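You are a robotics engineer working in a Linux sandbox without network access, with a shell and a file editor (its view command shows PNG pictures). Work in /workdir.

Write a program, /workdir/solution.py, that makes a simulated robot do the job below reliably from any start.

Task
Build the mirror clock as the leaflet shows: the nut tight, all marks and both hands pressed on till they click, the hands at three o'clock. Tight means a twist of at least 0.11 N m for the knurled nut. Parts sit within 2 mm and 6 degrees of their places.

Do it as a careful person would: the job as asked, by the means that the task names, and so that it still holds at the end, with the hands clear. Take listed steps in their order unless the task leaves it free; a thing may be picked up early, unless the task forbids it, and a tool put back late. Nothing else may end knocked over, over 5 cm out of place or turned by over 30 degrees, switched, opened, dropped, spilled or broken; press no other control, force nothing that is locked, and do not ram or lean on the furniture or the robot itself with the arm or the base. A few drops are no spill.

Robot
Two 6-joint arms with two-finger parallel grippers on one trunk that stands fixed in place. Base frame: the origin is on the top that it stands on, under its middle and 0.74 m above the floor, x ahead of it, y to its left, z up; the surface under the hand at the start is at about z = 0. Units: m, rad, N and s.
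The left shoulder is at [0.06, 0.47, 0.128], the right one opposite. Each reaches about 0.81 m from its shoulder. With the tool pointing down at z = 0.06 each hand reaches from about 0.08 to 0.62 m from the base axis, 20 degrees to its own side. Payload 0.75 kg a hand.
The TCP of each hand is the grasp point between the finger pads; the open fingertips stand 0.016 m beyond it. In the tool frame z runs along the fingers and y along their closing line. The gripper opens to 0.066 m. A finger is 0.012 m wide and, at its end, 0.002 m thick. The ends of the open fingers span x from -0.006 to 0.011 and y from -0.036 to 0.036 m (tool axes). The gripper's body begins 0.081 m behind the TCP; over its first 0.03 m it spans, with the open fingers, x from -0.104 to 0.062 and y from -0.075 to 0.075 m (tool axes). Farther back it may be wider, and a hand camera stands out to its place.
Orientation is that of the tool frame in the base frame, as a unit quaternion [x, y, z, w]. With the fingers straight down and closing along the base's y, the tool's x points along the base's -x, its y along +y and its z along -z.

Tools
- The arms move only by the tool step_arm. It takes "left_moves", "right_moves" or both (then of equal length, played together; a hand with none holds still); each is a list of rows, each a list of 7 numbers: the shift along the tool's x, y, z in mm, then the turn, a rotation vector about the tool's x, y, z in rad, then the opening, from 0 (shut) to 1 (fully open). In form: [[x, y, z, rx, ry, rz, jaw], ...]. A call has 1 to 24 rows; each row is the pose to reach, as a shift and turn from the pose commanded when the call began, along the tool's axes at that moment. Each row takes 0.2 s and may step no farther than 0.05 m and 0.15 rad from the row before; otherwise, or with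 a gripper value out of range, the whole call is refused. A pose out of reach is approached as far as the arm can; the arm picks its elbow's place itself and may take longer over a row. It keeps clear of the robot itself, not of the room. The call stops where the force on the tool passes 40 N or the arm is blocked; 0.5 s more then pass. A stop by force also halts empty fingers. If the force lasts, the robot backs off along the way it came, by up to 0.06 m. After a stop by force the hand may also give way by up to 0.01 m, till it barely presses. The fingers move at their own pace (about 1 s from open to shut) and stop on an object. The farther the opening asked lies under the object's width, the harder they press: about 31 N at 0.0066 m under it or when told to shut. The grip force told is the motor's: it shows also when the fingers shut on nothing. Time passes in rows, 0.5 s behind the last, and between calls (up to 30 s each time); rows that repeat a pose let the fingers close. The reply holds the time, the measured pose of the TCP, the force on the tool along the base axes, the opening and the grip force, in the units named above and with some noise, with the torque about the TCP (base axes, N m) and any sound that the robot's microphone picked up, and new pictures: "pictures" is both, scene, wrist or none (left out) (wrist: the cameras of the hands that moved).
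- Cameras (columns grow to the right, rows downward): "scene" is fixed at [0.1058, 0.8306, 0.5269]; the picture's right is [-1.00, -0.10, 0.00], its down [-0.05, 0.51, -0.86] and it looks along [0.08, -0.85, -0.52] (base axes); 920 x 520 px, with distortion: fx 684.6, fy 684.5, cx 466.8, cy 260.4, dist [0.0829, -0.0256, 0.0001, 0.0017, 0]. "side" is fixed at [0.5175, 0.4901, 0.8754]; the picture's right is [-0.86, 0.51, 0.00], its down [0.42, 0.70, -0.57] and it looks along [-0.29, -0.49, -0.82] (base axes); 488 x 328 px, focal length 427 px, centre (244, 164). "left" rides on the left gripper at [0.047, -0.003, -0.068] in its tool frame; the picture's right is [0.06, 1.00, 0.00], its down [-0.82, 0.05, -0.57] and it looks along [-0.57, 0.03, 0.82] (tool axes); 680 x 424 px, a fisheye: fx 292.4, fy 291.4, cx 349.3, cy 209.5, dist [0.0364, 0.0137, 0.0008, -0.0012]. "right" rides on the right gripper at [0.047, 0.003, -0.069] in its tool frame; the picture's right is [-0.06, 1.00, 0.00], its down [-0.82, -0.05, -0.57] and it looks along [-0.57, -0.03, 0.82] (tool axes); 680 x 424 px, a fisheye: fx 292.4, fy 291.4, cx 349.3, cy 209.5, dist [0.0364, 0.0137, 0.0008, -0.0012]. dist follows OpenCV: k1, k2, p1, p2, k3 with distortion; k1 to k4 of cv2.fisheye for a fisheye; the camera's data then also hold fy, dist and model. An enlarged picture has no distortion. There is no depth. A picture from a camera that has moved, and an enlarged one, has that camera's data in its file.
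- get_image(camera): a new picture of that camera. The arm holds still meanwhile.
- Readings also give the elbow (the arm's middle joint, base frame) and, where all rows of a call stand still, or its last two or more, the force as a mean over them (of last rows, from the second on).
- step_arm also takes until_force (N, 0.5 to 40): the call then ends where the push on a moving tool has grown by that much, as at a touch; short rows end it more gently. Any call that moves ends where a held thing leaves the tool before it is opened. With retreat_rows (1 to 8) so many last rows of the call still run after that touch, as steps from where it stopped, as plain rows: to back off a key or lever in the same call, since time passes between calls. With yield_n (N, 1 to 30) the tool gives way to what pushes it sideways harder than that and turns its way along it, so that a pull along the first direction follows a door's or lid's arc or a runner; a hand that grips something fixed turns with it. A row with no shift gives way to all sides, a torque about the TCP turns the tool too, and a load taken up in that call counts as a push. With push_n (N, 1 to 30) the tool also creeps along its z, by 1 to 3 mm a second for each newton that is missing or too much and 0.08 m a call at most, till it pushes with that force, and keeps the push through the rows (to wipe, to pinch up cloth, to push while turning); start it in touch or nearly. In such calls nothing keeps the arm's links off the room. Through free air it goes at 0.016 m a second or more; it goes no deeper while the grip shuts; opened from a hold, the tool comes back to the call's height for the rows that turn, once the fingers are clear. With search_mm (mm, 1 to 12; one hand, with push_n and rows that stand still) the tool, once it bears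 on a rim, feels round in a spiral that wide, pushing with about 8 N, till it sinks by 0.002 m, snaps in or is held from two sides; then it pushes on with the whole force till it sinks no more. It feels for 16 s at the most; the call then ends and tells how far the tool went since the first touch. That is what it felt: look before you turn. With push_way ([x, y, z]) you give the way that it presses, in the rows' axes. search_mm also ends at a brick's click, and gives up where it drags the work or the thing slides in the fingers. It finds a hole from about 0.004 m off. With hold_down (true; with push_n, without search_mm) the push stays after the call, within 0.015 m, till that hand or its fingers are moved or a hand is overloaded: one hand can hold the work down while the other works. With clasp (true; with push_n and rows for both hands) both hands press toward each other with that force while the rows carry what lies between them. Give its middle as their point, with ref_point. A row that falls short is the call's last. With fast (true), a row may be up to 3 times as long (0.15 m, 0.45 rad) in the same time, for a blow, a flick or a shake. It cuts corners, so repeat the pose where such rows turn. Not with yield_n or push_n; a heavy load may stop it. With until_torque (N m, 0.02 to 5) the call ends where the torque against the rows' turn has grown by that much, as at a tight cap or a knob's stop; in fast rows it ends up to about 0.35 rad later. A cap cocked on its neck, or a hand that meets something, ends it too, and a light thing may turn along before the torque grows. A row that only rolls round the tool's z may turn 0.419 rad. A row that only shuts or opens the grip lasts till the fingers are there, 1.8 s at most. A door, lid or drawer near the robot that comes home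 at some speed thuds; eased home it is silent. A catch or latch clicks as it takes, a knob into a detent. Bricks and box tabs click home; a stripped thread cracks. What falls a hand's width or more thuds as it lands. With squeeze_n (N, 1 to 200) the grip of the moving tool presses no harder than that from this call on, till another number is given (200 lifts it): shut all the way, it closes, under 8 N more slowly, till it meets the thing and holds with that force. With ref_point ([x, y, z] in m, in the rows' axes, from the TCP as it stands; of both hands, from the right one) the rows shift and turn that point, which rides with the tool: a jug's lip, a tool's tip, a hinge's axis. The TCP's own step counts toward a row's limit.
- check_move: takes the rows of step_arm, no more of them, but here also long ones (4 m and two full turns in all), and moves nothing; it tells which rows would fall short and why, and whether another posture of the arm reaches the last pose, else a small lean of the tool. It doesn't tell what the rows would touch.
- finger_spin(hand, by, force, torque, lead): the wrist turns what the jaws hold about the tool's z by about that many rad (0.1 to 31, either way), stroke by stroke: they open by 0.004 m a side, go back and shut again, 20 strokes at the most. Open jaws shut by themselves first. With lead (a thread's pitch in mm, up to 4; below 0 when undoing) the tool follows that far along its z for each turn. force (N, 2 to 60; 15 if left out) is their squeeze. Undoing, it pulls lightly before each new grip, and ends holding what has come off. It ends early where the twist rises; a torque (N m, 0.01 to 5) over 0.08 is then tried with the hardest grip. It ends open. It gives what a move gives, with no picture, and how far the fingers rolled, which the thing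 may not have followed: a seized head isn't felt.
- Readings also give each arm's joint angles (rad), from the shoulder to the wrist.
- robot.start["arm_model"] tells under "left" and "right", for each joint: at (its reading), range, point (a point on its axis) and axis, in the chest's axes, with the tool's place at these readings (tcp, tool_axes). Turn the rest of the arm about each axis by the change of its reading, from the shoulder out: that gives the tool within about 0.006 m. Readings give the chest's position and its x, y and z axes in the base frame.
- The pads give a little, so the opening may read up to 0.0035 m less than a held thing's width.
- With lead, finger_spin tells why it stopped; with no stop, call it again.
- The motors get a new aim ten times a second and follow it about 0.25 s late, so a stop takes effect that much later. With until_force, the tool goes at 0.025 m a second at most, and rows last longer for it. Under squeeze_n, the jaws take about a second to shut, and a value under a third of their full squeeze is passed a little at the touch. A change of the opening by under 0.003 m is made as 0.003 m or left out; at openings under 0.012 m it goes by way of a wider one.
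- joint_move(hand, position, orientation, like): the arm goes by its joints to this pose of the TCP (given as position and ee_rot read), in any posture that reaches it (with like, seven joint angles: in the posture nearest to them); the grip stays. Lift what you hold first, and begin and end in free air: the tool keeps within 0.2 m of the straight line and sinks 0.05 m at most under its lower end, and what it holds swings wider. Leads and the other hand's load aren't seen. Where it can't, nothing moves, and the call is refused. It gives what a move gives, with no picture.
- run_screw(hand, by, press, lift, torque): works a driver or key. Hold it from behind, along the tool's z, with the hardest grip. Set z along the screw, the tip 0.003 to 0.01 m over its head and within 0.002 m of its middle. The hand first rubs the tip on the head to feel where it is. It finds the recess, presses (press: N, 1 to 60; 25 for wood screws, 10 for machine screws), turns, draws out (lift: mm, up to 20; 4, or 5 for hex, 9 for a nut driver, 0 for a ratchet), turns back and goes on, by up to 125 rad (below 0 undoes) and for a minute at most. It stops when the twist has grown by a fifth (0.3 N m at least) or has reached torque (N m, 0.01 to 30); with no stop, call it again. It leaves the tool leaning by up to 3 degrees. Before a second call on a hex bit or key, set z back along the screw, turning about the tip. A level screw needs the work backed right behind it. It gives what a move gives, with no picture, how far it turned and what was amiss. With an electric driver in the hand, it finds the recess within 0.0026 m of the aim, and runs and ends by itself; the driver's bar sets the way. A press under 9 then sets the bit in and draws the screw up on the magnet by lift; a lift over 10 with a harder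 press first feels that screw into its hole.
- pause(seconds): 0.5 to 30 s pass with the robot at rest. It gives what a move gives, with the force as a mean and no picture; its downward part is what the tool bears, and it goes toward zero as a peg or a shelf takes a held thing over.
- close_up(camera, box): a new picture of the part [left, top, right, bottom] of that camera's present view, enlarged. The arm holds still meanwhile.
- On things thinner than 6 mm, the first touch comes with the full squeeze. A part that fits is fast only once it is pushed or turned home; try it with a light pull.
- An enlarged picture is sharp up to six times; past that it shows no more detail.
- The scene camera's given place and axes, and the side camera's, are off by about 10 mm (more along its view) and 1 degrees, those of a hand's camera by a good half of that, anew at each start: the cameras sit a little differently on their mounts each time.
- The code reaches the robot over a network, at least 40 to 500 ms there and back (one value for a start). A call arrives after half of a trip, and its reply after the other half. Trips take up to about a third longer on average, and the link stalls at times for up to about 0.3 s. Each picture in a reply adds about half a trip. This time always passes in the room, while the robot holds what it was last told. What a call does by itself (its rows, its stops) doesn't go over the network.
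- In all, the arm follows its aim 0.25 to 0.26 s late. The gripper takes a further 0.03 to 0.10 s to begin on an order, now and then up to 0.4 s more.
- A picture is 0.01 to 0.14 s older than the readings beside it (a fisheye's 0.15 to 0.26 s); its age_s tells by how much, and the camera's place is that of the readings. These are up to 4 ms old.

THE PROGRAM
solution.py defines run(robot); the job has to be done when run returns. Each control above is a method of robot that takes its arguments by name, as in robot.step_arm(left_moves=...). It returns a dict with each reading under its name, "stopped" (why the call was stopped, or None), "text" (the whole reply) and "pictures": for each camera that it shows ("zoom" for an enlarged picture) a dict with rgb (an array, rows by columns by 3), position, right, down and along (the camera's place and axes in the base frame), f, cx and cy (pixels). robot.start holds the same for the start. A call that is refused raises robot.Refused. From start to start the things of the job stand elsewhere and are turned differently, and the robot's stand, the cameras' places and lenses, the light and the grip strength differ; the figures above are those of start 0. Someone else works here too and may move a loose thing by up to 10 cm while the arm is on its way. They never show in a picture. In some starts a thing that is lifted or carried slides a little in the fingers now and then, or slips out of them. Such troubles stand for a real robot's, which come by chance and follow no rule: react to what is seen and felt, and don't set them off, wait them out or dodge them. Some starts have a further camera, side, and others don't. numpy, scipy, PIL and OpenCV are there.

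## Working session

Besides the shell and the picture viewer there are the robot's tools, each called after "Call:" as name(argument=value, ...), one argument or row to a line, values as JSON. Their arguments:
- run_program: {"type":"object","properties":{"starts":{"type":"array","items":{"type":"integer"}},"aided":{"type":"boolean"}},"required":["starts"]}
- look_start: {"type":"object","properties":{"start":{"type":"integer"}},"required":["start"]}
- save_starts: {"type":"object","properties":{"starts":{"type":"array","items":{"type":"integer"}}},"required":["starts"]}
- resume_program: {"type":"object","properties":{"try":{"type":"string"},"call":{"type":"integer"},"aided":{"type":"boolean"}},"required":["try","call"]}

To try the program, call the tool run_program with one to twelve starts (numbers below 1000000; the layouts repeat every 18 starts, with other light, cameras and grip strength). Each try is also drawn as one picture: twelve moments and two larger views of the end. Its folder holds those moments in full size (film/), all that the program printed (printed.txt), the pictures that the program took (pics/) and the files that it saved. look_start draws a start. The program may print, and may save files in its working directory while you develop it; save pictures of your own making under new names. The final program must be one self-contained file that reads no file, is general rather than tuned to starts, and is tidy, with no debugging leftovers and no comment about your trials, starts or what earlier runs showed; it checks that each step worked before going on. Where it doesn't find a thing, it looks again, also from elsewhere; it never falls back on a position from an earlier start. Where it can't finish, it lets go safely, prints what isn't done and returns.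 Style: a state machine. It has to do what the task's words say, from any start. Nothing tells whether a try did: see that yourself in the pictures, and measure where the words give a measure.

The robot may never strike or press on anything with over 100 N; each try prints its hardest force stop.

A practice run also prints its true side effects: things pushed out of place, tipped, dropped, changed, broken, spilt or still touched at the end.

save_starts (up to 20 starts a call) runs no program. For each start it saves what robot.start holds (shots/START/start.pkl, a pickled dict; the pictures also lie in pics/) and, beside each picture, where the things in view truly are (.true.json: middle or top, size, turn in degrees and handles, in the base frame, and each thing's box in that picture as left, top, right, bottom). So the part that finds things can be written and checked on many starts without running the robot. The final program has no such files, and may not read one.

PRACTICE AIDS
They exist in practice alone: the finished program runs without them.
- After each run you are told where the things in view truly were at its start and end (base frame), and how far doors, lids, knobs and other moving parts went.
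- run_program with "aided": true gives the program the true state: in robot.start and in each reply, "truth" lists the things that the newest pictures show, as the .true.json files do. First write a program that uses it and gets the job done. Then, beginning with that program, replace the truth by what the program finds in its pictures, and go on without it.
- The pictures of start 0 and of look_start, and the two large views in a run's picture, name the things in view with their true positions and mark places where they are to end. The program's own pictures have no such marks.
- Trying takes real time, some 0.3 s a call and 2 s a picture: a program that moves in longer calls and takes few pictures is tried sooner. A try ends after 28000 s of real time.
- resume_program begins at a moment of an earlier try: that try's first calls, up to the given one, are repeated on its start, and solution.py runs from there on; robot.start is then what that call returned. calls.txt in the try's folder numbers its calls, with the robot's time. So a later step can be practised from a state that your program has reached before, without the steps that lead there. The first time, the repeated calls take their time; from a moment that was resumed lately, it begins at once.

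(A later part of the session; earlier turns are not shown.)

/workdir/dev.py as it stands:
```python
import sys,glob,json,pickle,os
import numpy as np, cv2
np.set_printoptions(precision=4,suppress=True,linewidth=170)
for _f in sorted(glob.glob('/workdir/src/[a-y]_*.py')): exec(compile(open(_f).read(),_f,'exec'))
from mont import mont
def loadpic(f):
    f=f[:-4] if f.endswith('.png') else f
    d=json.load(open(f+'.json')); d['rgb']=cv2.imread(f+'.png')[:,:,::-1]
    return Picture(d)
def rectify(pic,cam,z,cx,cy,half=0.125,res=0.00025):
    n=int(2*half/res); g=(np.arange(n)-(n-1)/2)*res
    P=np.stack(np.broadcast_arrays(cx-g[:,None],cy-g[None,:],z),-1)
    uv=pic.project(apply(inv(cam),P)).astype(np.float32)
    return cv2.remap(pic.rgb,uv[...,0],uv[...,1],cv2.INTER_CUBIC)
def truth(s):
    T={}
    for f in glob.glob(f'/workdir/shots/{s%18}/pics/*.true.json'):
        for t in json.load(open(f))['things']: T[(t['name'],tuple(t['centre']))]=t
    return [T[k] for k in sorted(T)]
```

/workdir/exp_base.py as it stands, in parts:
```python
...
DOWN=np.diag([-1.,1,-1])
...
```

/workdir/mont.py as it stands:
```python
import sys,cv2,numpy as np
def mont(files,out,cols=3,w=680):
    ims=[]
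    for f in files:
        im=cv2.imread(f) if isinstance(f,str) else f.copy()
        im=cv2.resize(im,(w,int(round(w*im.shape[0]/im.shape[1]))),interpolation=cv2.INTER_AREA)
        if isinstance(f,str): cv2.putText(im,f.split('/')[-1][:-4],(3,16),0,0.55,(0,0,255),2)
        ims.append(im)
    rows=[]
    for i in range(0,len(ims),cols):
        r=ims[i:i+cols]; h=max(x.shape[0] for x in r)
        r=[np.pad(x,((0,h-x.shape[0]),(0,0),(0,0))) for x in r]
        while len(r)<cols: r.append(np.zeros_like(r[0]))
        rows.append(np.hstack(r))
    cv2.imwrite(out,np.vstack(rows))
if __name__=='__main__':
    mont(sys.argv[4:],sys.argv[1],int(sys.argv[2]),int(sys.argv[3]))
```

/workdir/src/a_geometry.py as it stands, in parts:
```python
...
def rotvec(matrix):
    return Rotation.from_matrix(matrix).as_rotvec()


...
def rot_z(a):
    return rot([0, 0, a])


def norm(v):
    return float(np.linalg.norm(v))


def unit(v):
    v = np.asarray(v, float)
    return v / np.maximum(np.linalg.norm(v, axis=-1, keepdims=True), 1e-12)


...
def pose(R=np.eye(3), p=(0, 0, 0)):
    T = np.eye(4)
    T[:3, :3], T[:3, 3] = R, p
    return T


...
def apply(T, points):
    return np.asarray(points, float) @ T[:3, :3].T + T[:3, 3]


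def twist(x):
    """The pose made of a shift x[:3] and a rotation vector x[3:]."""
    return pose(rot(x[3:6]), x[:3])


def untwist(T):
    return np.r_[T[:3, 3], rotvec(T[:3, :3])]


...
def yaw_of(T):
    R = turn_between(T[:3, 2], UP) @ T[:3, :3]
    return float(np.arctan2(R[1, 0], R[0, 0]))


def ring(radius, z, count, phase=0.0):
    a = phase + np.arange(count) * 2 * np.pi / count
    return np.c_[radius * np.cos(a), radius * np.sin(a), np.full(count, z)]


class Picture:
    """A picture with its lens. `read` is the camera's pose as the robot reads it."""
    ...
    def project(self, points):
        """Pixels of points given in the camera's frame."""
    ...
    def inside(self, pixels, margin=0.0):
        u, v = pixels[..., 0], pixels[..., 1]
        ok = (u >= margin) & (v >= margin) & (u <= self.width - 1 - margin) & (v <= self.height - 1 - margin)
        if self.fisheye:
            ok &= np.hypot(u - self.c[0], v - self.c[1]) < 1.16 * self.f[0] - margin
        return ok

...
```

View /workdir/my/m.jpg

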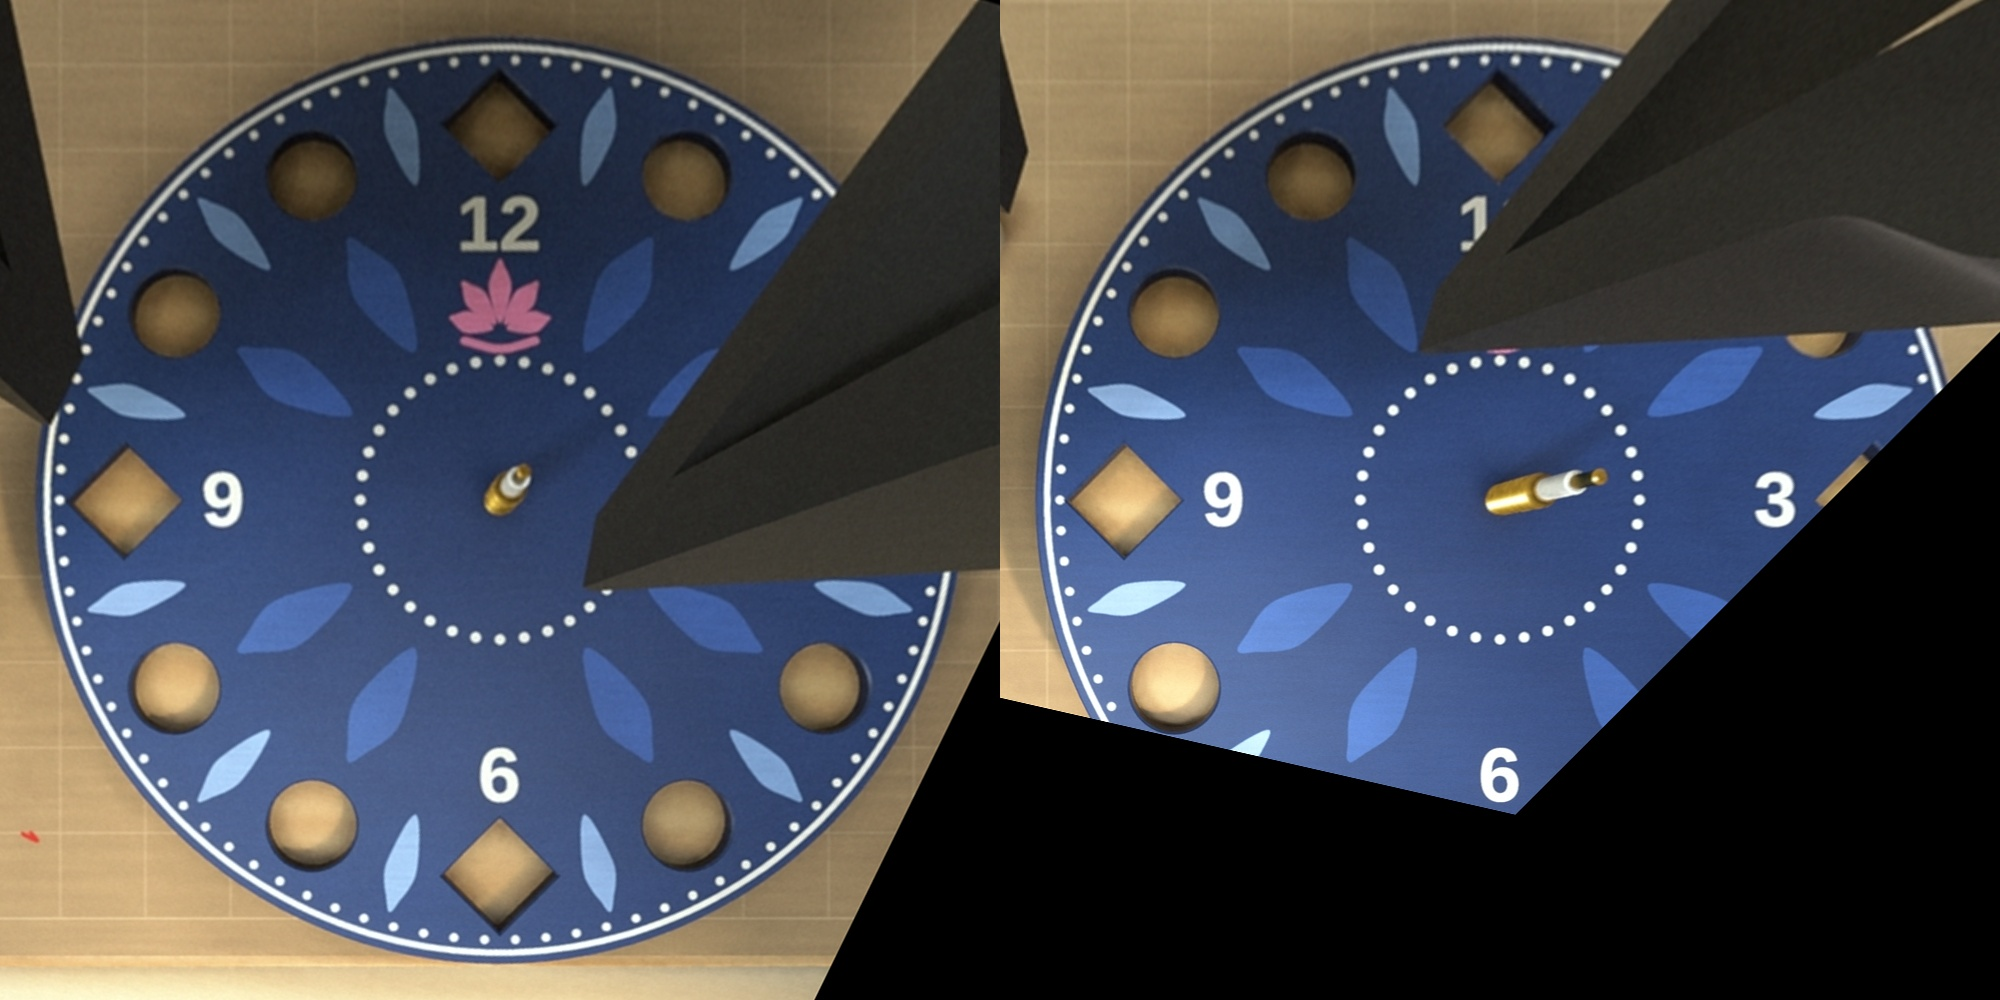

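```bash
cd /workdir; cat > src/b_dial.py <<'E'


# ---------------------------------------------------------------- the dial
# Dial frame: origin in the middle of its face, x toward 12 o'clock, z up.

DIAL_RADIUS = 0.120
DIAL_Z = 0.036
SOCKET_RING = 0.097
DOTS = np.r_[ring(0.0362, 0, 36), ring(0.1142, 0, 90, np.radians(2))]
LEAVES = ([(np.radians(15 + 30 * k), 0.0846, 0.1106, 0.0038, 1.0) for k in range(12)]
          + [(np.radians(30 * k), 0.0443, 0.0784, 0.0060, 0.3) for k in range(12) if k % 3])
LOTUS_AT = 0.049
FACE_STEP = 0.0004
FACE_SIZE = 681


def socket_pose(hour):
    return pose(rot_z(-hour * np.pi / 6)) @ pose(p=[SOCKET_RING, 0, 0])


def face_pixels(points):
    return np.asarray(points)[..., :2] / FACE_STEP + (FACE_SIZE - 1) / 2


def face_points(pixels):
    xy = (np.asarray(pixels, float) - (FACE_SIZE - 1) / 2) * FACE_STEP
    return np.concatenate([xy, np.zeros(xy.shape[:-1] + (1,))], -1)


def draw_leaves():
    """Small pictures of the printed leaves, each with its middle on the face."""
    patches = []
    for angle, inner, outer, width, _ in LEAVES:
        t = np.linspace(0, 1, 17)
        half = width * np.interp(t, [0, 0.04, 0.4, 0.5, 0.6, 0.96, 1], [0, 0.2, 0.95, 1, 0.95, 0.2, 0])
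        along = inner + t * (outer - inner)
        outline = np.r_[np.c_[along, half, 0 * t], np.c_[along, -half, 0 * t][::-1]] @ rot_z(angle).T
        pixels = face_pixels(outline)
        low, high = np.floor(pixels.min(0)).astype(int) - 5, np.ceil(pixels.max(0)).astype(int) + 6
        patch = np.zeros((high - low)[::-1], np.uint8)
        cv2.fillPoly(patch, [np.round((pixels - low) * 16).astype(np.int32)], 255, cv2.LINE_AA, 4)
        patches.append((cv2.GaussianBlur(patch.astype(np.float32), (0, 0), 1.5), low))
    return patches


LEAF_PATCHES = draw_leaves()
FACE_GRID = face_points(np.stack(np.meshgrid(np.arange(0, FACE_SIZE, 8), np.arange(0, FACE_SIZE, 8)), -1))


def blueness(rgb):
    c = rgb.astype(np.float32)
    return (c[..., 2] - c[..., 0]) / (c[..., 2] + c[..., 0] + 12)


def flatten_face(picture, dial):
    """The face as seen from straight above, for a dial at that pose in the camera's frame."""
    coarse = picture.project(apply(dial, FACE_GRID)).astype(np.float32)
    steps = np.arange(FACE_SIZE, dtype=np.float32) / 8
    maps = cv2.remap(coarse, *np.meshgrid(steps, steps), cv2.INTER_LINEAR, borderMode=cv2.BORDER_REPLICATE)
    return cv2.remap(picture.rgb, maps, None, cv2.INTER_LINEAR), maps


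def best_match(image, patch, corner, reach):
    """Where the patch fits best, as a shift from `corner`, and how well."""
    low = np.maximum(np.asarray(corner) - reach, 0)
    high = np.minimum(np.asarray(corner) + patch.shape[::-1] + reach, FACE_SIZE)
    score = cv2.matchTemplate(image[low[1]:high[1], low[0]:high[0]], patch, cv2.TM_CCOEFF_NORMED)
    y, x = np.unravel_index(np.argmax(score), score.shape)
    if not (0 < x < score.shape[1] - 1 and 0 < y < score.shape[0] - 1):
        return np.zeros(2), 0.0
    fine = [0.5 * (a - c) / min(a - 2 * score[y, x] + c, -1e-6)
            for a, c in ((score[y, x - 1], score[y, x + 1]), (score[y - 1, x], score[y + 1, x]))]
    return low + [x, y] + np.array(fine) - corner, float(score[y, x])


def match_leaves(picture, dial, reach):
    face, _ = flatten_face(picture, dial)
    blue = np.log(face[..., 2].astype(np.float32) + 12)
    tint = cv2.blur(blueness(face), (9, 9))
    model, seen = [], []
    for patch, corner in LEAF_PATCHES:
        shift, score = best_match(blue, patch, corner, int(reach / FACE_STEP))
        middle = corner + (np.array(patch.shape[::-1]) - 1) / 2
        x, y = np.round(middle + shift).astype(int)
        if score > 0.62 and tint[y, x] > 0.03:
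            model.append(middle)
            seen.append(middle + shift)
    if not model:
        return np.zeros((0, 3)), np.zeros((0, 2))
    return face_points(model), picture.project(apply(dial, face_points(seen)))


def match_dots(picture, dial, reach):
    face, maps = flatten_face(picture, dial)
    red = cv2.GaussianBlur(face[..., 0].astype(np.float32), (0, 0), 0.7)
    tint = blueness(face)
    x, y = np.meshgrid(np.arange(-5, 6), np.arange(-5, 6))
    patch = np.exp(-(x * x + y * y) / (2 * 2.5 ** 2)).astype(np.float32)
    rim = np.hypot(x, y) > 4.5
    here = picture.project(apply(dial, DOTS))
    size = [np.linalg.norm(picture.project(apply(dial, DOTS + d)) - here, axis=1)
            for d in (0.001 * unit(DOTS), 0.001 * unit(np.cross(DOTS, UP)))]
    model, seen = [], []
    for k in np.nonzero(picture.inside(here, 4) & (np.minimum(*size) > 0.75))[0]:
        corner = np.round(face_pixels(DOTS[k])).astype(int) - 5
        shift, score = best_match(red, patch, corner, int(reach / FACE_STEP) + 1)
        u, v = np.round(corner + shift).astype(int)
        if score > 0.72 and np.median(tint[v:v + 11, u:u + 11][rim]) > 0.04:
            model.append(DOTS[k])
            seen.append(sample(maps, (corner + 5 + shift)[None])[0])
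    return np.array(model).reshape(-1, 3), np.array(seen).reshape(-1, 2)


def sample(image, pixels):
    """The image's values between pixels."""
    u = np.clip(pixels[..., 0], 0, image.shape[1] - 1.001)
    v = np.clip(pixels[..., 1], 0, image.shape[0] - 1.001)
    x, y = u.astype(int), v.astype(int)
    a, b = u - x, v - y
    if image.ndim == 3:
        a, b = a[..., None], b[..., None]
    return (image[y, x] * (1 - a) + image[y, x + 1] * a) * (1 - b) + (image[y + 1, x] * (1 - a) + image[y + 1, x + 1] * a) * b


def solve_pose(picture, start, prior, model, seen, noise):
    """The pose that puts the model's points on the pixels seen, held lightly to `prior`."""
    def miss(x):
        return picture.project(apply(start @ twist(x), model)) - seen

    def cost(x):
        return np.r_[miss(x).ravel() / noise, untwist(inv(prior) @ start @ twist(x)) / np.repeat([0.02, 0.1], 3)]
    fit = least_squares(cost, np.zeros(6), loss='cauchy', x_scale=np.repeat([0.001, 0.01], 3), max_nfev=30)
    return start @ twist(fit.x), np.linalg.norm(miss(fit.x), axis=1), np.linalg.inv(fit.jac.T @ fit.jac + 1e-3 * np.eye(6))


def fit_dial(picture, guess):
    """The dial's pose in the camera's frame and its covariance, or None."""
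    scale = picture.f[0] / 300
    for reaches in ((0.004,), (0.014, 0.005)):
        dial = guess
        for reach in reaches:
            model, seen = match_leaves(picture, dial, reach)
            if len(model) >= 2:
                dial = solve_pose(picture, dial, guess, model, seen, 1.0 * scale)[0]
        leaves = model, seen
        for reach in (0.0028, 0.0016, 0.001):
            model, seen = match_dots(picture, dial, reach)
            if len(model) < 10:
                break
            dial, miss, spread = solve_pose(picture, dial, guess, model, seen, 0.25 * np.sqrt(scale))
        else:
            good = miss < 0.5 * np.sqrt(scale)
            off = np.linalg.norm(picture.project(apply(dial, leaves[0])) - leaves[1], axis=1)
            if good.sum() >= 12 and good.mean() > 0.75 and (off < 2.5 * scale).sum() >= 2:
                return dial, spread, int(good.sum()), float(np.median(miss))
    return None


def spot_dial(picture, camera):
    """A rough pose of the dial in the base frame, from its blue face and its pink flower."""
    step = 0.002
    xs, ys = np.arange(0.0, 0.62, step), np.arange(-0.4, 0.4, step)
    grid = np.stack(np.broadcast_arrays(xs[None, :], ys[:, None], DIAL_Z), -1)
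    pixels = picture.project(apply(inv(camera), grid))
    top = cv2.remap(picture.rgb, pixels.astype(np.float32), None, cv2.INTER_LINEAR)
    known = picture.inside(pixels, 2) & (top.max(-1) > 20)
    blue = (blueness(top) > 0.2) & known
    light = known & ~blue & (top[..., 0] > 80)
    x, y = np.meshgrid(*[np.arange(-70, 71) * step] * 2)
    disc = (np.hypot(x, y) < DIAL_RADIUS).astype(np.float32)
    border = (np.hypot(x, y) < DIAL_RADIUS + 0.02) - disc
    vote = blue.astype(np.float32) - 0.7 * light
    score = cv2.filter2D(vote, -1, disc - 1.5 * border, borderType=cv2.BORDER_CONSTANT) / disc.sum()
    j, i = np.unravel_index(np.argmax(score), score.shape)
    if score[j, i] < 0.25:
        return None
    middle = np.array([xs[i], ys[j], DIAL_Z])
    c = top.astype(np.float32)
    pink = np.minimum(c[..., 0] - c[..., 1], 2 * (c[..., 2] - c[..., 1]) + 10) / (c[..., 0] + 20)
    pink = pink * known * (np.abs(np.linalg.norm(grid - middle, axis=-1) - LOTUS_AT) < 0.022)
    pink = cv2.GaussianBlur(np.maximum(pink - 0.1, 0).astype(np.float32), (0, 0), 4)
    if pink.max() < 0.02:
        return None
    way = grid[np.unravel_index(np.argmax(pink), pink.shape)] - middle
    return pose(rot_z(np.arctan2(way[1], way[0])), middle)
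E
cat > t1.py <<'E'
from dev import *
import time
for s in range(18):
  for c in ['left','right']:
    p=loadpic(f'shots/{s}/pics/000_{c}')
    D=spot_dial(p,p.read)
    if D is None: print(s,c,'none'); continue
    t=time.time(); r=fit_dial(p,inv(p.read)@D); t=time.time()-t
    if r is None: print(s,c,D[:3,3],np.degrees(yaw_of(D)).round(1),'nofit'); continue
    W=p.read@r[0]
    print(s,c,D[:3,3],np.degrees(yaw_of(D)).round(1),W[:3,3],np.degrees(rotvec(W[:3,:3])).round(1),r[2:],round(t,2))
for f in sorted(glob.glob('runs/003_start0/pics/0*[tm].png'))[2:]:
    p=loadpic(f); t=time.time(); r=fit_dial(p,inv(p.read)@pose(p=[0.305,-0.005,0.036])); t=time.time()-t
    if r is None: print(f,'nofit'); continue
    W=p.read@r[0]
    print(f[-12:],W[:3,3],np.degrees(rotvec(W[:3,:3])).round(2),r[2:],round(t,2),np.sqrt(np.diag(r[1]))*1000)
E
python3 t1.py
```

```text
0 left [ 0.298 -0.018  0.036] 2.1 [ 0.3022 -0.0155  0.0372] [-2.1  0.9 -0.6] (36, 0.06502297325567127) 0.08
0 right [0.298 0.01  0.036] 0.0 [0.2948 0.0046 0.0434] [2.4 0.4 1.9] (61, 0.08332948433936098) 0.09
1 left [0.194 0.006 0.036] -11.8 nofit
1 right [ 0.206 -0.014  0.036] 0.0 [ 0.2131 -0.0121  0.0268] [-0.6  0.6 -0.8] (64, 0.08381820081400936) 0.21
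2 left [0.256 0.012 0.036] -10.5 [0.2607 0.0004 0.0251] [ 2.4 -1.8 -1.6] (40, 0.10402526398700171) 0.14
2 right [ 0.24  -0.024  0.036] 2.1 [ 0.2445 -0.0243  0.041 ] [0.1 4.5 1.9] (33, 0.10758456890874599) 0.11
3 left [ 0.248 -0.004  0.036] -6.3 [ 0.2533 -0.0133  0.0241] [-0.8  0.5 -2. ] (46, 0.07786684324313836) 0.08
3 right [0.236 0.    0.036] -2.4 [ 0.235  -0.0064  0.0486] [2.3 4.7 1.1] (37, 0.07253300066430121) 0.08
4 left [ 0.316 -0.054  0.036] -9.5 [ 0.3152 -0.061   0.0339] [ 0.6 -1.9 -0.5] (60, 0.06919745932577895) 0.15
4 right [ 0.312 -0.082  0.036] 8.4 [ 0.3176 -0.0715  0.0305] [-2.9 -1.5 -0.8] (48, 0.08661336700247876) 0.18
5 left [0.298 0.064 0.036] -7.9 [0.3098 0.0479 0.0144] [ 1.2 -2.5 -3.8] (34, 0.05589491865561459) 0.11
5 right [0.34  0.02  0.036] 4.6 [0.3453 0.0313 0.0231] [-3.1 -5.4 -4.3] (51, 0.07595681505680367) 0.12
6 left [ 0.286 -0.054  0.036] 0.0 [ 0.2922 -0.0546  0.0383] [-0.4  2.6 -0.3] (64, 0.06773301673736074) 0.19
6 right [ 0.306 -0.08   0.036] 11.3 [ 0.3094 -0.069   0.0309] [-2.6 -1.   0.7] (69, 0.09548060494714168) 0.19
7 left [0.258 0.01  0.036] -6.3 [ 0.2635 -0.0015  0.03  ] [2.  0.5 1.4] (57, 0.08137963594903072) 0.16
7 right [0.244 0.006 0.036] -4.4 [0.2454 0.002  0.0417] [ 2.3  1.8 -2.2] (68, 0.08493444513962412) 0.09
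8 left [0.298 0.028 0.036] 2.4 [0.2961 0.0327 0.0427] [-1.5  1.3 -0.4] (35, 0.06340904193472324) 0.08
8 right [0.306 0.052 0.036] -2.7 [0.2987 0.0492 0.0367] [2.9 0.6 1. ] (52, 0.08882221264561192) 0.18
9 left [0.312 0.038 0.036] -2.3 [0.3115 0.0363 0.0392] [-1.   0.5  2.2] (30, 0.055913694693995826) 0.07
9 right [0.304 0.034 0.036] 8.7 [0.307  0.0393 0.0344] [0.3 0.7 3.4] (55, 0.057309065938097724) 0.08
10 left [ 0.246 -0.01   0.036] 0.0 [ 0.2531 -0.0106  0.0358] [-1.7  2.2  0.5] (25, 0.05612607142257534) 0.14
10 right [ 0.27  -0.004  0.036] -2.1 [ 0.2768 -0.0019  0.0255] [ 0.5 -3.5 -0.6] (28, 0.04889636998691798) 0.08
11 left [ 0.31  -0.106  0.036] -9.1 [ 0.3119 -0.1144  0.0316] [ 0.  -1.9 -2.3] (41, 0.06485760897574652) 0.09
11 right [ 0.32  -0.094  0.036] -3.4 nofit
12 left [ 0.202 -0.026  0.036] -2.5 [ 0.1942 -0.0191  0.0528] [-1.8  2.3  1.4] (31, 0.05613369414528654) 0.13
12 right [ 0.192 -0.008  0.036] 2.2 [ 0.1959 -0.0057  0.0356] [1.3 1.2 0.9] (44, 0.08283609673684653) 0.08
13 left [ 0.29  -0.038  0.036] -6.3 [ 0.2965 -0.0438  0.0331] [ 2.1  0.5 -1.5] (36, 0.06383793036302815) 0.09
13 right [ 0.308 -0.046  0.036] -2.4 [ 0.3026 -0.053   0.0491] [ 1.2 -0.6 -1.4] (45, 0.06815846592797081) 0.08
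14 left [0.31  0.06  0.036] -2.0 [0.3215 0.0456 0.0225] [-0.2  1.7  3.2] (42, 0.06084665579348074) 0.09
14 right [0.336 0.034 0.036] -6.7 [0.321  0.0327 0.0342] [-1.2 -0.8 -1.6] (45, 0.09961901669334186) 0.16
15 left [ 0.262 -0.008  0.036] -4.4 [ 0.2671 -0.0168  0.0262] [ 0.7 -2.2  0.6] (46, 0.05348533644945343) 0.08
15 right [ 0.248 -0.028  0.036] 8.7 [ 0.2521 -0.0216  0.0316] [-0.9 -0.4  2.9] (30, 0.07236684666296365) 0.08
16 left [0.238 0.004 0.036] -4.1 [ 0.247  -0.0056  0.0308] [-0.1  3.4  0.2] (28, 0.055369371208440946) 0.08
16 right [0.278 0.036 0.036] -11.9 [0.2642 0.0194 0.0582] [ 3.8  0.8 -4.8] (66, 0.07544426230280554) 0.17
17 left [ 0.264 -0.01   0.036] -5.2 [ 0.258  -0.011   0.0412] [-0.1 -1.5 -0.2] (36, 0.05955112596956523) 0.08
17 right none
003_left.png [ 0.3051 -0.0108  0.0353] [-1.98  1.27 -0.63] (69, 0.10753244523032926) 0.2 [0.0343 0.0454 0.1462 1.3023 1.8999 0.3766]
006_left.png [ 0.3068 -0.0085  0.0347] [-1.93  1.38 -0.4 ] (65, 0.10382964699454375) 0.13 [0.0265 0.0394 0.09   0.8418 1.3236 0.305 ]
008_left.png [ 0.3097 -0.0111  0.0344] [-1.68  1.43 -0.04] (79, 0.11043434559027739) 0.22 [0.0237 0.025  0.041  0.7094 0.5318 0.2485]
010_left.png [ 0.3104 -0.0131  0.0343] [-1.57  1.41  0.26] (72, 0.12592598788660042) 0.18 [0.0247 0.0229 0.0446 0.7829 0.5517 0.259 ]
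013_left.png [ 0.3116 -0.0125  0.0352] [-1.6   1.29  0.55] (59, 0.14394120483740058) 0.19 [0.0288 0.0359 0.0427 0.7359 0.5943 0.3484]
014_zoom.png [ 0.3119 -0.0125  0.0353] [-1.54  1.25  0.58] (20, 0.18048375928188745) 0.11 [0.0379 0.0306 0.0503 0.8557 1.5549 0.4071]
015_zoom.png [ 0.3117 -0.0126  0.0353] [-1.61  1.26  0.56] (67, 0.09635341295952057) 0.22 [0.0212 0.0271 0.0296 0.528  0.3824 0.2633]
073_left.png [ 0.3116 -0.0127  0.0353] [-1.59  1.27  0.52] (44, 0.12873255939069356) 0.13 [0.0325 0.0421 0.0527 0.9855 0.7321 0.4024]
075_left.png [ 0.3116 -0.0127  0.0354] [-1.59  1.28  0.51] (42, 0.10570886905896673) 0.14 [0.0319 0.0417 0.0536 0.9626 0.7362 0.3953]
076_left.png [ 0.3116 -0.0126  0.0353] [-1.54  1.27  0.52] (44, 0.11671951169293052) 0.14 [0.0306 0.0354 0.0597 0.8262 0.6554 0.3714]
077_left.png [ 0.3116 -0.0127  0.0353] [-1.53  1.26  0.53] (34, 0.09775602335347369) 0.14 [0.0358 0.0341 0.1344 1.369  1.0302 0.4109]
079_left.png [ 0.3116 -0.0128  0.0351] [-1.58  1.28  0.52] (60, 0.14380124793251509) 0.17 [0.0279 0.0361 0.0441 0.7414 0.6016 0.3496]
```

```bash
cd /workdir; cat > src/c_chain.py <<'E'


# ---------------------------------------------------------------- arm kinematics

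JOINTS = [0, 1, 3, 4, 5, 6]


class Chain:
    """The six turning joints of one arm, from the robot's own model."""

    def __init__(self, start, side):
        model = start['arm_model'][side]
        chest = pose(np.array(start['chest axes']).T, start['chest position'])
        self.at = np.array(model['at'])[JOINTS]
        self.range = np.array(model['range'])[JOINTS]
        self.points = apply(chest, np.array(model['point'])[JOINTS])
        self.axes = unit(np.array(model['axis'])[JOINTS] @ chest[:3, :3].T)
        u, _, vt = np.linalg.svd(np.array(model['tool_axes']).T)
        self.tool = chest @ pose(u @ vt, model['tcp'])
        self.shoulder = self.points[1]

    def forward(self, q):
        """The tool's pose, and a point and the axis of every joint."""
        R, p = np.eye(3), np.zeros(3)
        points, axes = np.zeros((6, 3)), np.zeros((6, 3))
        for k in range(6):
            points[k], axes[k] = R @ self.points[k] + p, R @ self.axes[k]
            R = rot(axes[k] * (q[k] - self.at[k])) @ R
            p = points[k] - R @ self.points[k]
        return pose(R, p) @ self.tool, points, axes

    def jacobian(self, q):
        tool, points, axes = self.forward(q)
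        return tool, np.r_[np.cross(axes, tool[:3, 3] - points).T, axes.T]

    def solve(self, goal, q):
        """Joint angles near q that reach the goal, or None."""
        q = np.array(q, float)
        for _ in range(60):
            tool, J = self.jacobian(q)
            miss = np.r_[goal[:3, 3] - tool[:3, 3], rotvec(goal[:3, :3] @ tool[:3, :3].T)]
            if np.abs(miss).max() < 1e-6:
                return q
            step = np.linalg.solve(J.T @ J + 1e-6 * np.eye(6), J.T @ miss)
            q += step * min(1.0, 0.4 / np.abs(step).max())
        return None
E
cat > t2.py <<'E'
from dev import *
import re
st=pickle.load(open('shots/0/start.pkl','rb')); ch=Chain(st,'left')
L=pickle.load(open('runs/003_start0/log.pkl','rb'))
L=[r for r in L if 'left_position' in r][1:]
cm=[[0.36,0.05,0.2,0],[0.36,0.02,0.14,0],[0.33,0.03,0.12,-0.8],[0.3,0.05,0.1,-1.2],[0.3,0.09,0.07,-1.2]]
p=np.array(cm[-1][:3])
for d in [[1,0,0],[-1,0,0],[0,1,0],[0,-1,0],[0,0,1],[0,0,-1]]:
    for k in range(8): p=p+np.array(d)*0.001; cm.append([*p,-1.2])
q=ch.at
for c,r in zip(cm,L):
    qr=np.array(r['left_joint angles'])[JOINTS]
    q=ch.solve(pose(rot_z(c[3])@DOWN,c[:3]),qr)
    T,J=ch.jacobian(qr)
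    tau=J.T@np.r_[r['left_ft_force'],r['left_torque']]
    print(np.round(q*1000,1),np.round((q-qr)*1000,1),np.round((T[:3,3]-r['left_position'])*1000,1),np.round(tau,2))
E
python3 t2.py
```

```text
[ 950.8  619.8  742.7    0.7 1779.6  949.7] [ 4.8 -0.2  2.7 -1.3 -5.4  8.7] [ 0.3 -0.   0.2] [ 0.17  1.99  4.37  0.13  3.56 -0.1 ]
[ 983.   716.5  772.4    0.7 1653.1  981.9] [ 7.  -0.5 13.4 -1.3 -6.9 11.9] [ 0.2  0.3 -0.3] [-0.47 -2.   -1.3  -0.14 -0.17 -0.1 ]
[1020.7  594.1 1055.5    0.2 1492.8  219.5] [  4.7 -26.9  15.5   0.2  -6.2  -3.5] [-0.3 -0.1  0.5] [-0.1   0.7  -1.31  0.05 -1.6   0.1 ]
[1052.   480.1 1315.6   -0.1 1346.7 -149.1] [  8.  -23.9  11.6  -0.1  -4.3  -2.1] [-0.3  0.1  0.5] [-0.6  -0.89 -4.34 -0.11 -2.98  0.14]
[1007.9  397.9 1554.8   -0.1 1189.7 -193.2] [  0.9 -19.1  13.8  -0.1  -9.3  -5.2] [-0.2  0.2 -0.3] [-0.05 -0.1  -3.46  0.1  -2.37  0.12]
[1006.   399.6 1552.1   -0.1 1190.7 -195.1] [ -1.  -15.4  11.1  -0.1  -6.3  -5.1] [-0.  -0.2  0.5] [ 0.1   0.11 -3.36  0.2  -2.44  0.13]
[1004.1  401.2 1549.4   -0.1 1191.7 -197. ] [ -2.9 -13.8   8.4  -0.1  -5.3  -5. ] [-0.1 -0.3  0.5] [ 0.21  0.3  -1.86  0.22 -1.5   0.15]
[1002.2  402.9 1546.7   -0.1 1192.8 -198.9] [ -1.8 -12.1   5.7  -0.1  -4.2  -3.9] [-0.1 -0.3  0.4] [ 0.13  0.41 -1.3   0.18 -1.17  0.13]
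[1000.4  404.6 1544.    -0.1 1193.8 -200.7] [ -3.6 -10.4   3.   -0.1  -3.2  -5.7] [-0.1 -0.3  0.3] [ 0.48  0.55 -0.79  0.31 -0.76  0.14]
[ 998.5  406.3 1541.2   -0.1 1194.9 -202.6] [-5.5 -8.7  0.2 -0.1 -6.1 -7.6] [-0.3 -0.   0. ] [0.24 1.56 1.99 0.25 0.69 0.15]
[ 996.7  408.  1538.5   -0.1 1195.9 -204.4] [-3.3 -7.  -2.5 -0.1 -5.1 -5.4] [ 0.3  0.2 -0.1] [0.07 0.96 1.29 0.14 0.57 0.14]
[ 994.8  409.7 1535.7   -0.1 1197.  -206.3] [-5.2 -5.3 -5.3 -0.1 -4.  -7.3] [ 0.1  0.4 -0.4] [0.37 1.61 2.58 0.3  1.11 0.17]
[ 993.   411.4 1533.    -0.1 1198.  -208.1] [-5.  -2.6 -3.  -0.1 -3.  -7.1] [0.4 0.1 0.3] [0.32 1.31 2.42 0.23 1.11 0.13]
[ 994.8  409.7 1535.7   -0.1 1197.  -206.3] [-2.2 -4.3 -0.3 -0.1 -4.  -4.3] [ 0.  -0.1  0.2] [0.27 0.61 1.28 0.2  0.62 0.09]
[ 996.7  408.  1538.5   -0.1 1195.9 -204.4] [-0.3 -6.   2.5 -0.1 -5.1 -2.4] [-0.1  0.1  0.1] [-0.2   0.59  0.6  -0.01  0.24  0.04]
[ 998.5  406.3 1541.2   -0.1 1194.9 -202.6] [ 1.5 -7.7  5.2 -0.1 -6.1 -0.6] [-0.2  0.2 -0. ] [-0.24  0.3  -0.23 -0.08 -0.24  0.02]
[1000.4  404.6 1544.    -0.1 1193.8 -200.7] [ 3.4 -9.4  8.  -0.1 -7.2  1.3] [-0.2  0.3 -0. ] [-0.4   0.03 -0.91 -0.15 -0.6  -0.01]
[1002.2  402.9 1546.7   -0.1 1192.8 -198.9] [  4.2 -11.1  10.7  -0.1  -3.2   3.1] [-0.   0.   0.4] [-0.22 -0.52 -2.53 -0.2  -1.53 -0.12]
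[1004.1  401.2 1549.4   -0.1 1191.7 -197. ] [  4.1 -12.8  10.4  -0.1  -4.3   4. ] [-0.1 -0.1  0.1] [-0.23 -0.59 -3.04 -0.15 -1.88 -0.12]
[1006.   399.6 1552.1   -0.1 1190.7 -195.1] [  6.  -14.4  13.1  -0.1  -5.3   5.9] [ 0.  -0.2  0.1] [-0.58 -0.43 -2.86 -0.34 -1.85 -0.13]
[1007.9  397.9 1554.8   -0.1 1189.7 -193.2] [  5.9 -16.1  11.8  -0.1  -6.3   5.8] [-0.   0.2 -0.2] [-0.28 -0.26 -3.1  -0.23 -2.07 -0.14]
[1006.7  395.3 1559.    -0.1 1188.1 -194.4] [  4.7 -18.7  14.   -0.1  -5.9   4.6] [ 0.2  0.3 -0.3] [-0.19  0.11 -2.91 -0.13 -2.15 -0.1 ]
[1005.5  392.7 1563.2   -0.1 1186.5 -195.6] [  3.5 -19.3  11.2  -0.1  -5.5   3.4] [ 0.3  0.4 -0.4] [ 0.13  0.56 -2.72  0.01 -2.25 -0.05]
[1004.3  390.1 1567.4   -0.1 1184.9 -196.8] [  0.3 -19.9  12.4  -0.1  -5.1   2.2] [-0.3 -0.4  0.3] [ 0.18 -0.3  -3.61  0.13 -2.41 -0.  ]
[1003.1  387.5 1571.6   -0.1 1183.3 -198. ] [ -0.9 -19.5  12.6  -0.1  -6.7   1. ] [-0.5 -0.7  0.1] [ 0.15 -0.1  -3.53  0.09 -2.42 -0.02]
[1001.9  384.9 1575.8   -0.1 1181.7 -199.2] [ -2.1 -20.1  11.8  -0.1  -5.3  -0.2] [-0.2 -0.4  0.1] [ 0.02  0.22 -3.27  0.01 -2.37 -0.02]
[1000.7  382.3 1579.9   -0.1 1180.2 -200.4] [ -3.3 -20.7  12.9  -0.1  -4.8  -1.4] [-0.3 -0.5  0.5] [-0.12 -0.04 -3.4  -0.02 -2.35  0.03]
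[ 999.4  379.7 1584.1   -0.1 1178.6 -201.7] [ -2.6 -20.3  13.1  -0.1  -6.4  -2.7] [0.3 0.3 0.2] [ 0.06  0.4  -3.05  0.08 -2.28  0.05]
[ 998.2  377.1 1588.2   -0.1 1177.1 -202.9] [ -3.8 -20.9  12.2  -0.1  -4.9  -3.9] [0.4 0.  0.3] [ 0.11  0.01 -3.28  0.14 -2.29  0.07]
[ 999.4  379.7 1584.1   -0.1 1178.6 -201.7] [ -2.6 -18.3   8.1  -0.1  -1.4  -2.7] [ 0.4 -0.4  0.3] [ 0.41  0.15 -2.83  0.28 -2.05  0.13]
[1000.7  382.3 1579.9   -0.1 1180.2 -200.4] [ -1.3 -15.7   1.9  -0.1   0.2  -1.4] [ 0.   0.  -0.4] [ 0.6   0.48 -1.95  0.31 -1.6   0.06]
[1001.9  384.9 1575.8   -0.1 1181.7 -199.2] [ -0.1 -13.1  -2.2  -0.1   1.7  -0.2] [ 0.   0.  -0.5] [ 0.25  0.93 -0.3   0.16 -0.69  0.03]
[1003.1  387.5 1571.6   -0.1 1183.3 -198. ] [  1.1 -10.5  -4.4  -0.1  -1.7   1. ] [ 0.1 -0.3  0.1] [0.1  1.76 2.05 0.06 0.6  0.03]
[1004.3  390.1 1567.4   -0.1 1184.9 -196.8] [ 2.3 -7.9 -3.6 -0.1 -2.1  2.2] [-0.3  0.3 -0.3] [-0.59  1.32  2.59 -0.29  1.19 -0.06]
[1005.5  392.7 1563.2   -0.1 1186.5 -195.6] [ 3.5 -5.3 -2.8 -0.1 -3.5  3.4] [-0.   0.  -0.3] [-0.09  1.41  2.71 -0.06  1.23 -0.05]
[1006.7  395.3 1559.    -0.1 1188.1 -194.4] [ 4.7 -2.7 -3.  -0.1 -1.9  4.6] [-0.   0.2 -0.1] [-0.88  1.29  3.24 -0.49  1.69 -0.15]
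[1007.9  397.9 1554.8   -0.1 1189.7 -193.2] [ 5.9 -0.1 -2.2 -0.1 -4.3  5.8] [0.2 0.  0. ] [-0.26  0.94  2.91 -0.18  1.61 -0.13]
[1007.9  396.7 1553.2   -0.1 1192.5 -193.2] [ 5.9 -1.3  1.2 -0.1 -4.5  5.8] [ 0.3 -0.2 -0.2] [-0.37  0.76  2.88 -0.27  1.67 -0.15]
[1007.9  395.4 1551.6   -0.1 1195.3 -193.2] [ 3.9 -2.6 -0.4 -0.1 -3.7  5.8] [-0.5 -0.4 -0.3] [ 0.27  1.08  2.05  0.06  0.95 -0.09]
[1007.9  394.2 1550.    -0.1 1198.2 -193.2] [ 3.9 -3.8 -2.  -0.1 -0.8  3.8] [-0.5 -0.3 -0.4] [ 0.12  0.84  1.87 -0.01  0.89 -0.13]
[1007.9  393.  1548.4   -0.1 1201.  -193.2] [ 3.9 -5.  -1.6 -0.1 -3.   3.8] [-0.3 -0.  -0.3] [-0.44  0.97  2.73 -0.28  1.47 -0.11]
[1007.9  391.8 1546.7   -0.1 1203.9 -193.2] [ 3.9 -6.2 -1.3 -0.1 -2.1  3.8] [-0.2 -0.2  0.1] [-0.39  0.98  0.99 -0.26  0.28 -0.12]
[1007.9  390.6 1545.1   -0.1 1206.7 -193.2] [ 3.9 -7.4 -2.9 -0.1 -1.3  3.8] [-0.2 -0.2 -0. ] [-0.03  1.16  1.21 -0.07  0.27 -0.1 ]
[1007.9  389.4 1543.4   -0.1 1209.5 -193.2] [ 3.9 -8.6 -4.6  1.9 -1.5  3.8] [ 0.4 -0.1 -0.2] [-0.48  1.53  2.2  -0.28  0.81 -0.12]
[1007.9  388.2 1541.8   -0.1 1212.4 -193.2] [ 3.9 -9.8 -6.2  1.9 -0.6  3.8] [ 0.2  0.4 -0.4] [-0.2   1.62  2.26 -0.1   0.82 -0.04]
[1007.9  389.4 1543.4   -0.1 1209.5 -193.2] [ 3.9 -8.6 -2.6  1.9 -3.5  3.8] [ 0.4 -0.   0. ] [-0.1   1.34  1.75 -0.1   0.69 -0.09]
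[1007.9  390.6 1545.1   -0.1 1206.7 -193.2] [ 3.9 -7.4 -0.9  1.9 -6.3  3.8] [ 0.4  0.1 -0.2] [-0.19  1.14  1.41 -0.08  0.55 -0.05]
[1007.9  391.8 1546.7   -0.1 1203.9 -193.2] [ 3.9 -6.2  0.7  1.9 -7.1  3.8] [ 0.1  0.1 -0.2] [-0.29  0.47  0.24 -0.23  0.02 -0.16]
[1007.9  393.  1548.4   -0.1 1201.  -193.2] [ 3.9 -5.   2.4  1.9 -3.   3.8] [ 0.4  0.  -0.3] [ 0.05 -0.29 -1.12 -0.05 -0.62 -0.11]
[1007.9  394.2 1550.    -0.1 1198.2 -193.2] [ 3.9 -3.8  4.   1.9 -4.8  3.8] [ 0.3  0.2 -0.3] [ 0.06 -0.27 -0.28  0.    0.   -0.05]
[1007.9  395.4 1551.6   -0.1 1195.3 -193.2] [ 3.9 -2.6  5.6  1.9 -3.7  3.8] [ 0.1 -0.   0.1] [-0.2  -0.22  0.35 -0.13  0.42 -0.06]
[1007.9  396.7 1553.2   -0.1 1192.5 -193.2] [ 3.9 -1.3  7.2  1.9 -4.5  3.8] [0.  0.2 0.1] [-0.15 -0.64 -0.62 -0.09 -0.06 -0.05]
[1007.9  397.9 1554.8   -0.1 1189.7 -193.2] [ 3.9 -0.1  8.8  1.9 -4.3  3.8] [0.6 0.  0.1] [-0.1  -0.99 -0.52 -0.06  0.16 -0.05]
```

```bash
cd /workdir; df -h . | tail -1; cat > devrobot.py <<'E'

# ---- development wrapper (not part of the final program)
import pickle as _pk, time as _tm, traceback as _tb
_LOG=open('log.txt','w',buffering=1)
def say(*a):
    print(*[np.round(x,4) if isinstance(x,(np.ndarray,float)) else x for x in a],file=_LOG)
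class Recorder:
    def __init__(s,robot):
        s._r=robot; s.start=robot.start; s.Refused=robot.Refused; s._f=open('calls.pkl','wb'); s.n=0; s.npic=0
        _pk.dump(('start',{},s._strip(robot.start)),s._f)
    def _strip(s,r):
        r=dict(r); r['pictures']={k:{a:b for a,b in v.items() if a!='rgb'} for k,v in r.get('pictures',{}).items()}
        return r
    def __getattr__(s,name):
        def call(**kw):
            s.n+=1
            r=getattr(s._r,name)(**kw)
            s.npic+=len(r.get('pictures',{}))
            _pk.dump((name,kw,s._strip(r)),s._f); s._f.flush()
            return r
        return call
E
cat >> dev.py <<'E'
def calls(run):
    out=[]; f=open(f'/workdir/runs/{run}/calls.pkl','rb')
    pics=sorted(x for x in glob.glob(f'/workdir/runs/{run}/pics/*.png') if not os.path.basename(x).startswith('000_'))
    pics.sort(key=lambda x:int(os.path.basename(x).split('_')[0]))
    k=0
    while True:
        try: c=pickle.load(f)
        except EOFError: break
        if c[0]!='start':
            for n in c[2]['pictures']:
                if k<len(pics): c[2]['pictures'][n]['file']=pics[k]
                k+=1
        out.append(c)
    return out
def picof(r):
    d=dict(list(r['pictures'].values())[0]); d['rgb']=cv2.imread(d['file'])[:,:,::-1]; return Picture(d)
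def readpose(r,side): return pose(Rotation.from_quat(r[side+'_ee_rot']).as_matrix(),r[side+'_position'])
E
cat > exp_arm.py <<'E'

class XArm:
    def __init__(s,robot,side):
        s.r=robot; s.n=side; s.ch=Chain(robot.start,side); s.take(robot.start); s.cmd=s.read.copy(); s.jaw=1.
    def take(s,r):
        s.read=pose(Rotation.from_quat(r[s.n+'_ee_rot']).as_matrix(),r[s.n+'_position']); s.q=np.array(r[s.n+'_joint angles'])[JOINTS]; s.last=r
    def rows(s,poses):
        return [[*map(float,untwist(inv(s.cmd)@T)*[1000,1000,1000,1,1,1]),float(s.jaw)] for T in poses]
    def play(s,poses,**kw):
        r=s.r.step_arm(**{s.n+'_moves':s.rows(poses)},**kw); s.cmd=poses[-1]; s.take(r)
        extra=[l for l in r['text'].split('\n') if not l.startswith(('left_','right_','chest','time_s')) and 'joints allow' not in l]
        say(s.r.n,s.n,'t',r['time_s'],'cmd',s.cmd[:3,3],'err',np.round((s.read[:3,3]-s.cmd[:3,3])*1000,1),'F',r[s.n+'_ft_force'],'w',r[s.n+'_width'],r[s.n+'_gripper_force'],r['stopped'],extra)
        return r
    def move(s,T,jaw=None,step=0.04,hold=0,**kw):
        if jaw is not None: s.jaw=jaw
        x=untwist(inv(s.cmd)@T)
        n=int(max(1,np.ceil(norm(x[:3])/step),np.ceil(norm(x[3:])/0.14)))
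        P=[s.cmd@twist(x*k/n) for k in range(1,n+1)]+[T]*hold
        while len(P)>24: s.play(P[:24]); P=P[24:]
        return s.play(P,**kw)
    def jm(s,T):
        r=s.r.joint_move(hand=s.n,position=T[:3,3].tolist(),orientation=Rotation.from_matrix(T[:3,:3]).as_quat().tolist()); s.cmd=T; s.take(r)
        say(s.r.n,s.n,'JM t',r['time_s'],'cmd',s.cmd[:3,3],'err',np.round((s.read[:3,3]-s.cmd[:3,3])*1000,1),r['stopped'])
        return r
E
cat > e1.py <<'E'
def run(robot):
    robot=Recorder(robot)
    A={s:XArm(robot,s) for s in ('left','right')}
    for s in A:
        p=Picture(robot.start['pictures'][s]); D=spot_dial(p,p.read)
        if D is not None: dial=D[:3,3]
    rng=np.random.default_rng(int(dial[0]*1e4))
    for s,sg in (('left',1),('right',-1)):
        A[s].move(pose(rot_z(-sg*0.9)@DOWN,[0.25,sg*0.28,0.22]))
    for s,sg in (('left',1),('right',-1)):
        a=A[s]; n=0
        while n<26:
            p=dial+[rng.uniform(-0.17,0.1),sg*rng.uniform(-0.03,0.3),rng.uniform(0.07,0.2)]
            if p[0]<0.13: continue
            d=dial-p
            rad=p-a.ch.shoulder
            if np.hypot(*rad[:2])<0.2 or np.hypot(*rad[:2])>0.56: continue
            yaw=np.arctan2(rad[1],rad[0])+rng.uniform(-1.5,1.5)
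            R=rot([*rng.normal(0,0.2,2),0])@rot_z(yaw)@DOWN
            T=pose(R,p)
            l=apply(inv(T),dial)-[0.047,0,-0.068]
            ang=np.arctan2(-l[0],l[2])
            if not(0.05<ang<0.8 and abs(l[1])<0.45*norm(l)): continue
            c=robot.check_move(**{s+'_moves':a.rows([T])})
            if 'short' in c['text']: say(c['text']); continue
            a.move(T,hold=2,pictures='wrist'); n+=1
            if n%6==0:
                a.move(pose(rot_z(0.02))@pose(p=[0.006,0,0.004])@T); a.move(T,hold=2,pictures='wrist')
                a.move(pose(rot_z(-0.02))@pose(p=[-0.006,0,-0.004])@T); a.move(T,hold=2,pictures='wrist')
        a.move(pose(rot_z(-sg*0.9)@DOWN,[0.25,sg*0.28,0.22]))
        a.jm(pose(rot_z(-sg*0.9)@DOWN,[0.25,sg*0.28,0.23]))
        a.jm(pose(rot_z(-sg*0.9)@DOWN,[0.25,sg*0.28,0.23]))
        a.jm(pose(rot_z(-sg*0.5)@DOWN,[0.25,sg*0.33,0.2]))
E
cat > bx.sh <<'E'
#!/bin/bash
# experiment build: library + dev wrapper + given files
cd /workdir; cat src/[a-y]_*.py devrobot.py "$@" > solution.py; python3 -m py_compile solution.py
E
chmod +x bx.sh; ./bx.sh exp_arm.py e1.py
```

```text
/dev/vda        252G  1.6G   80G   2% /
```

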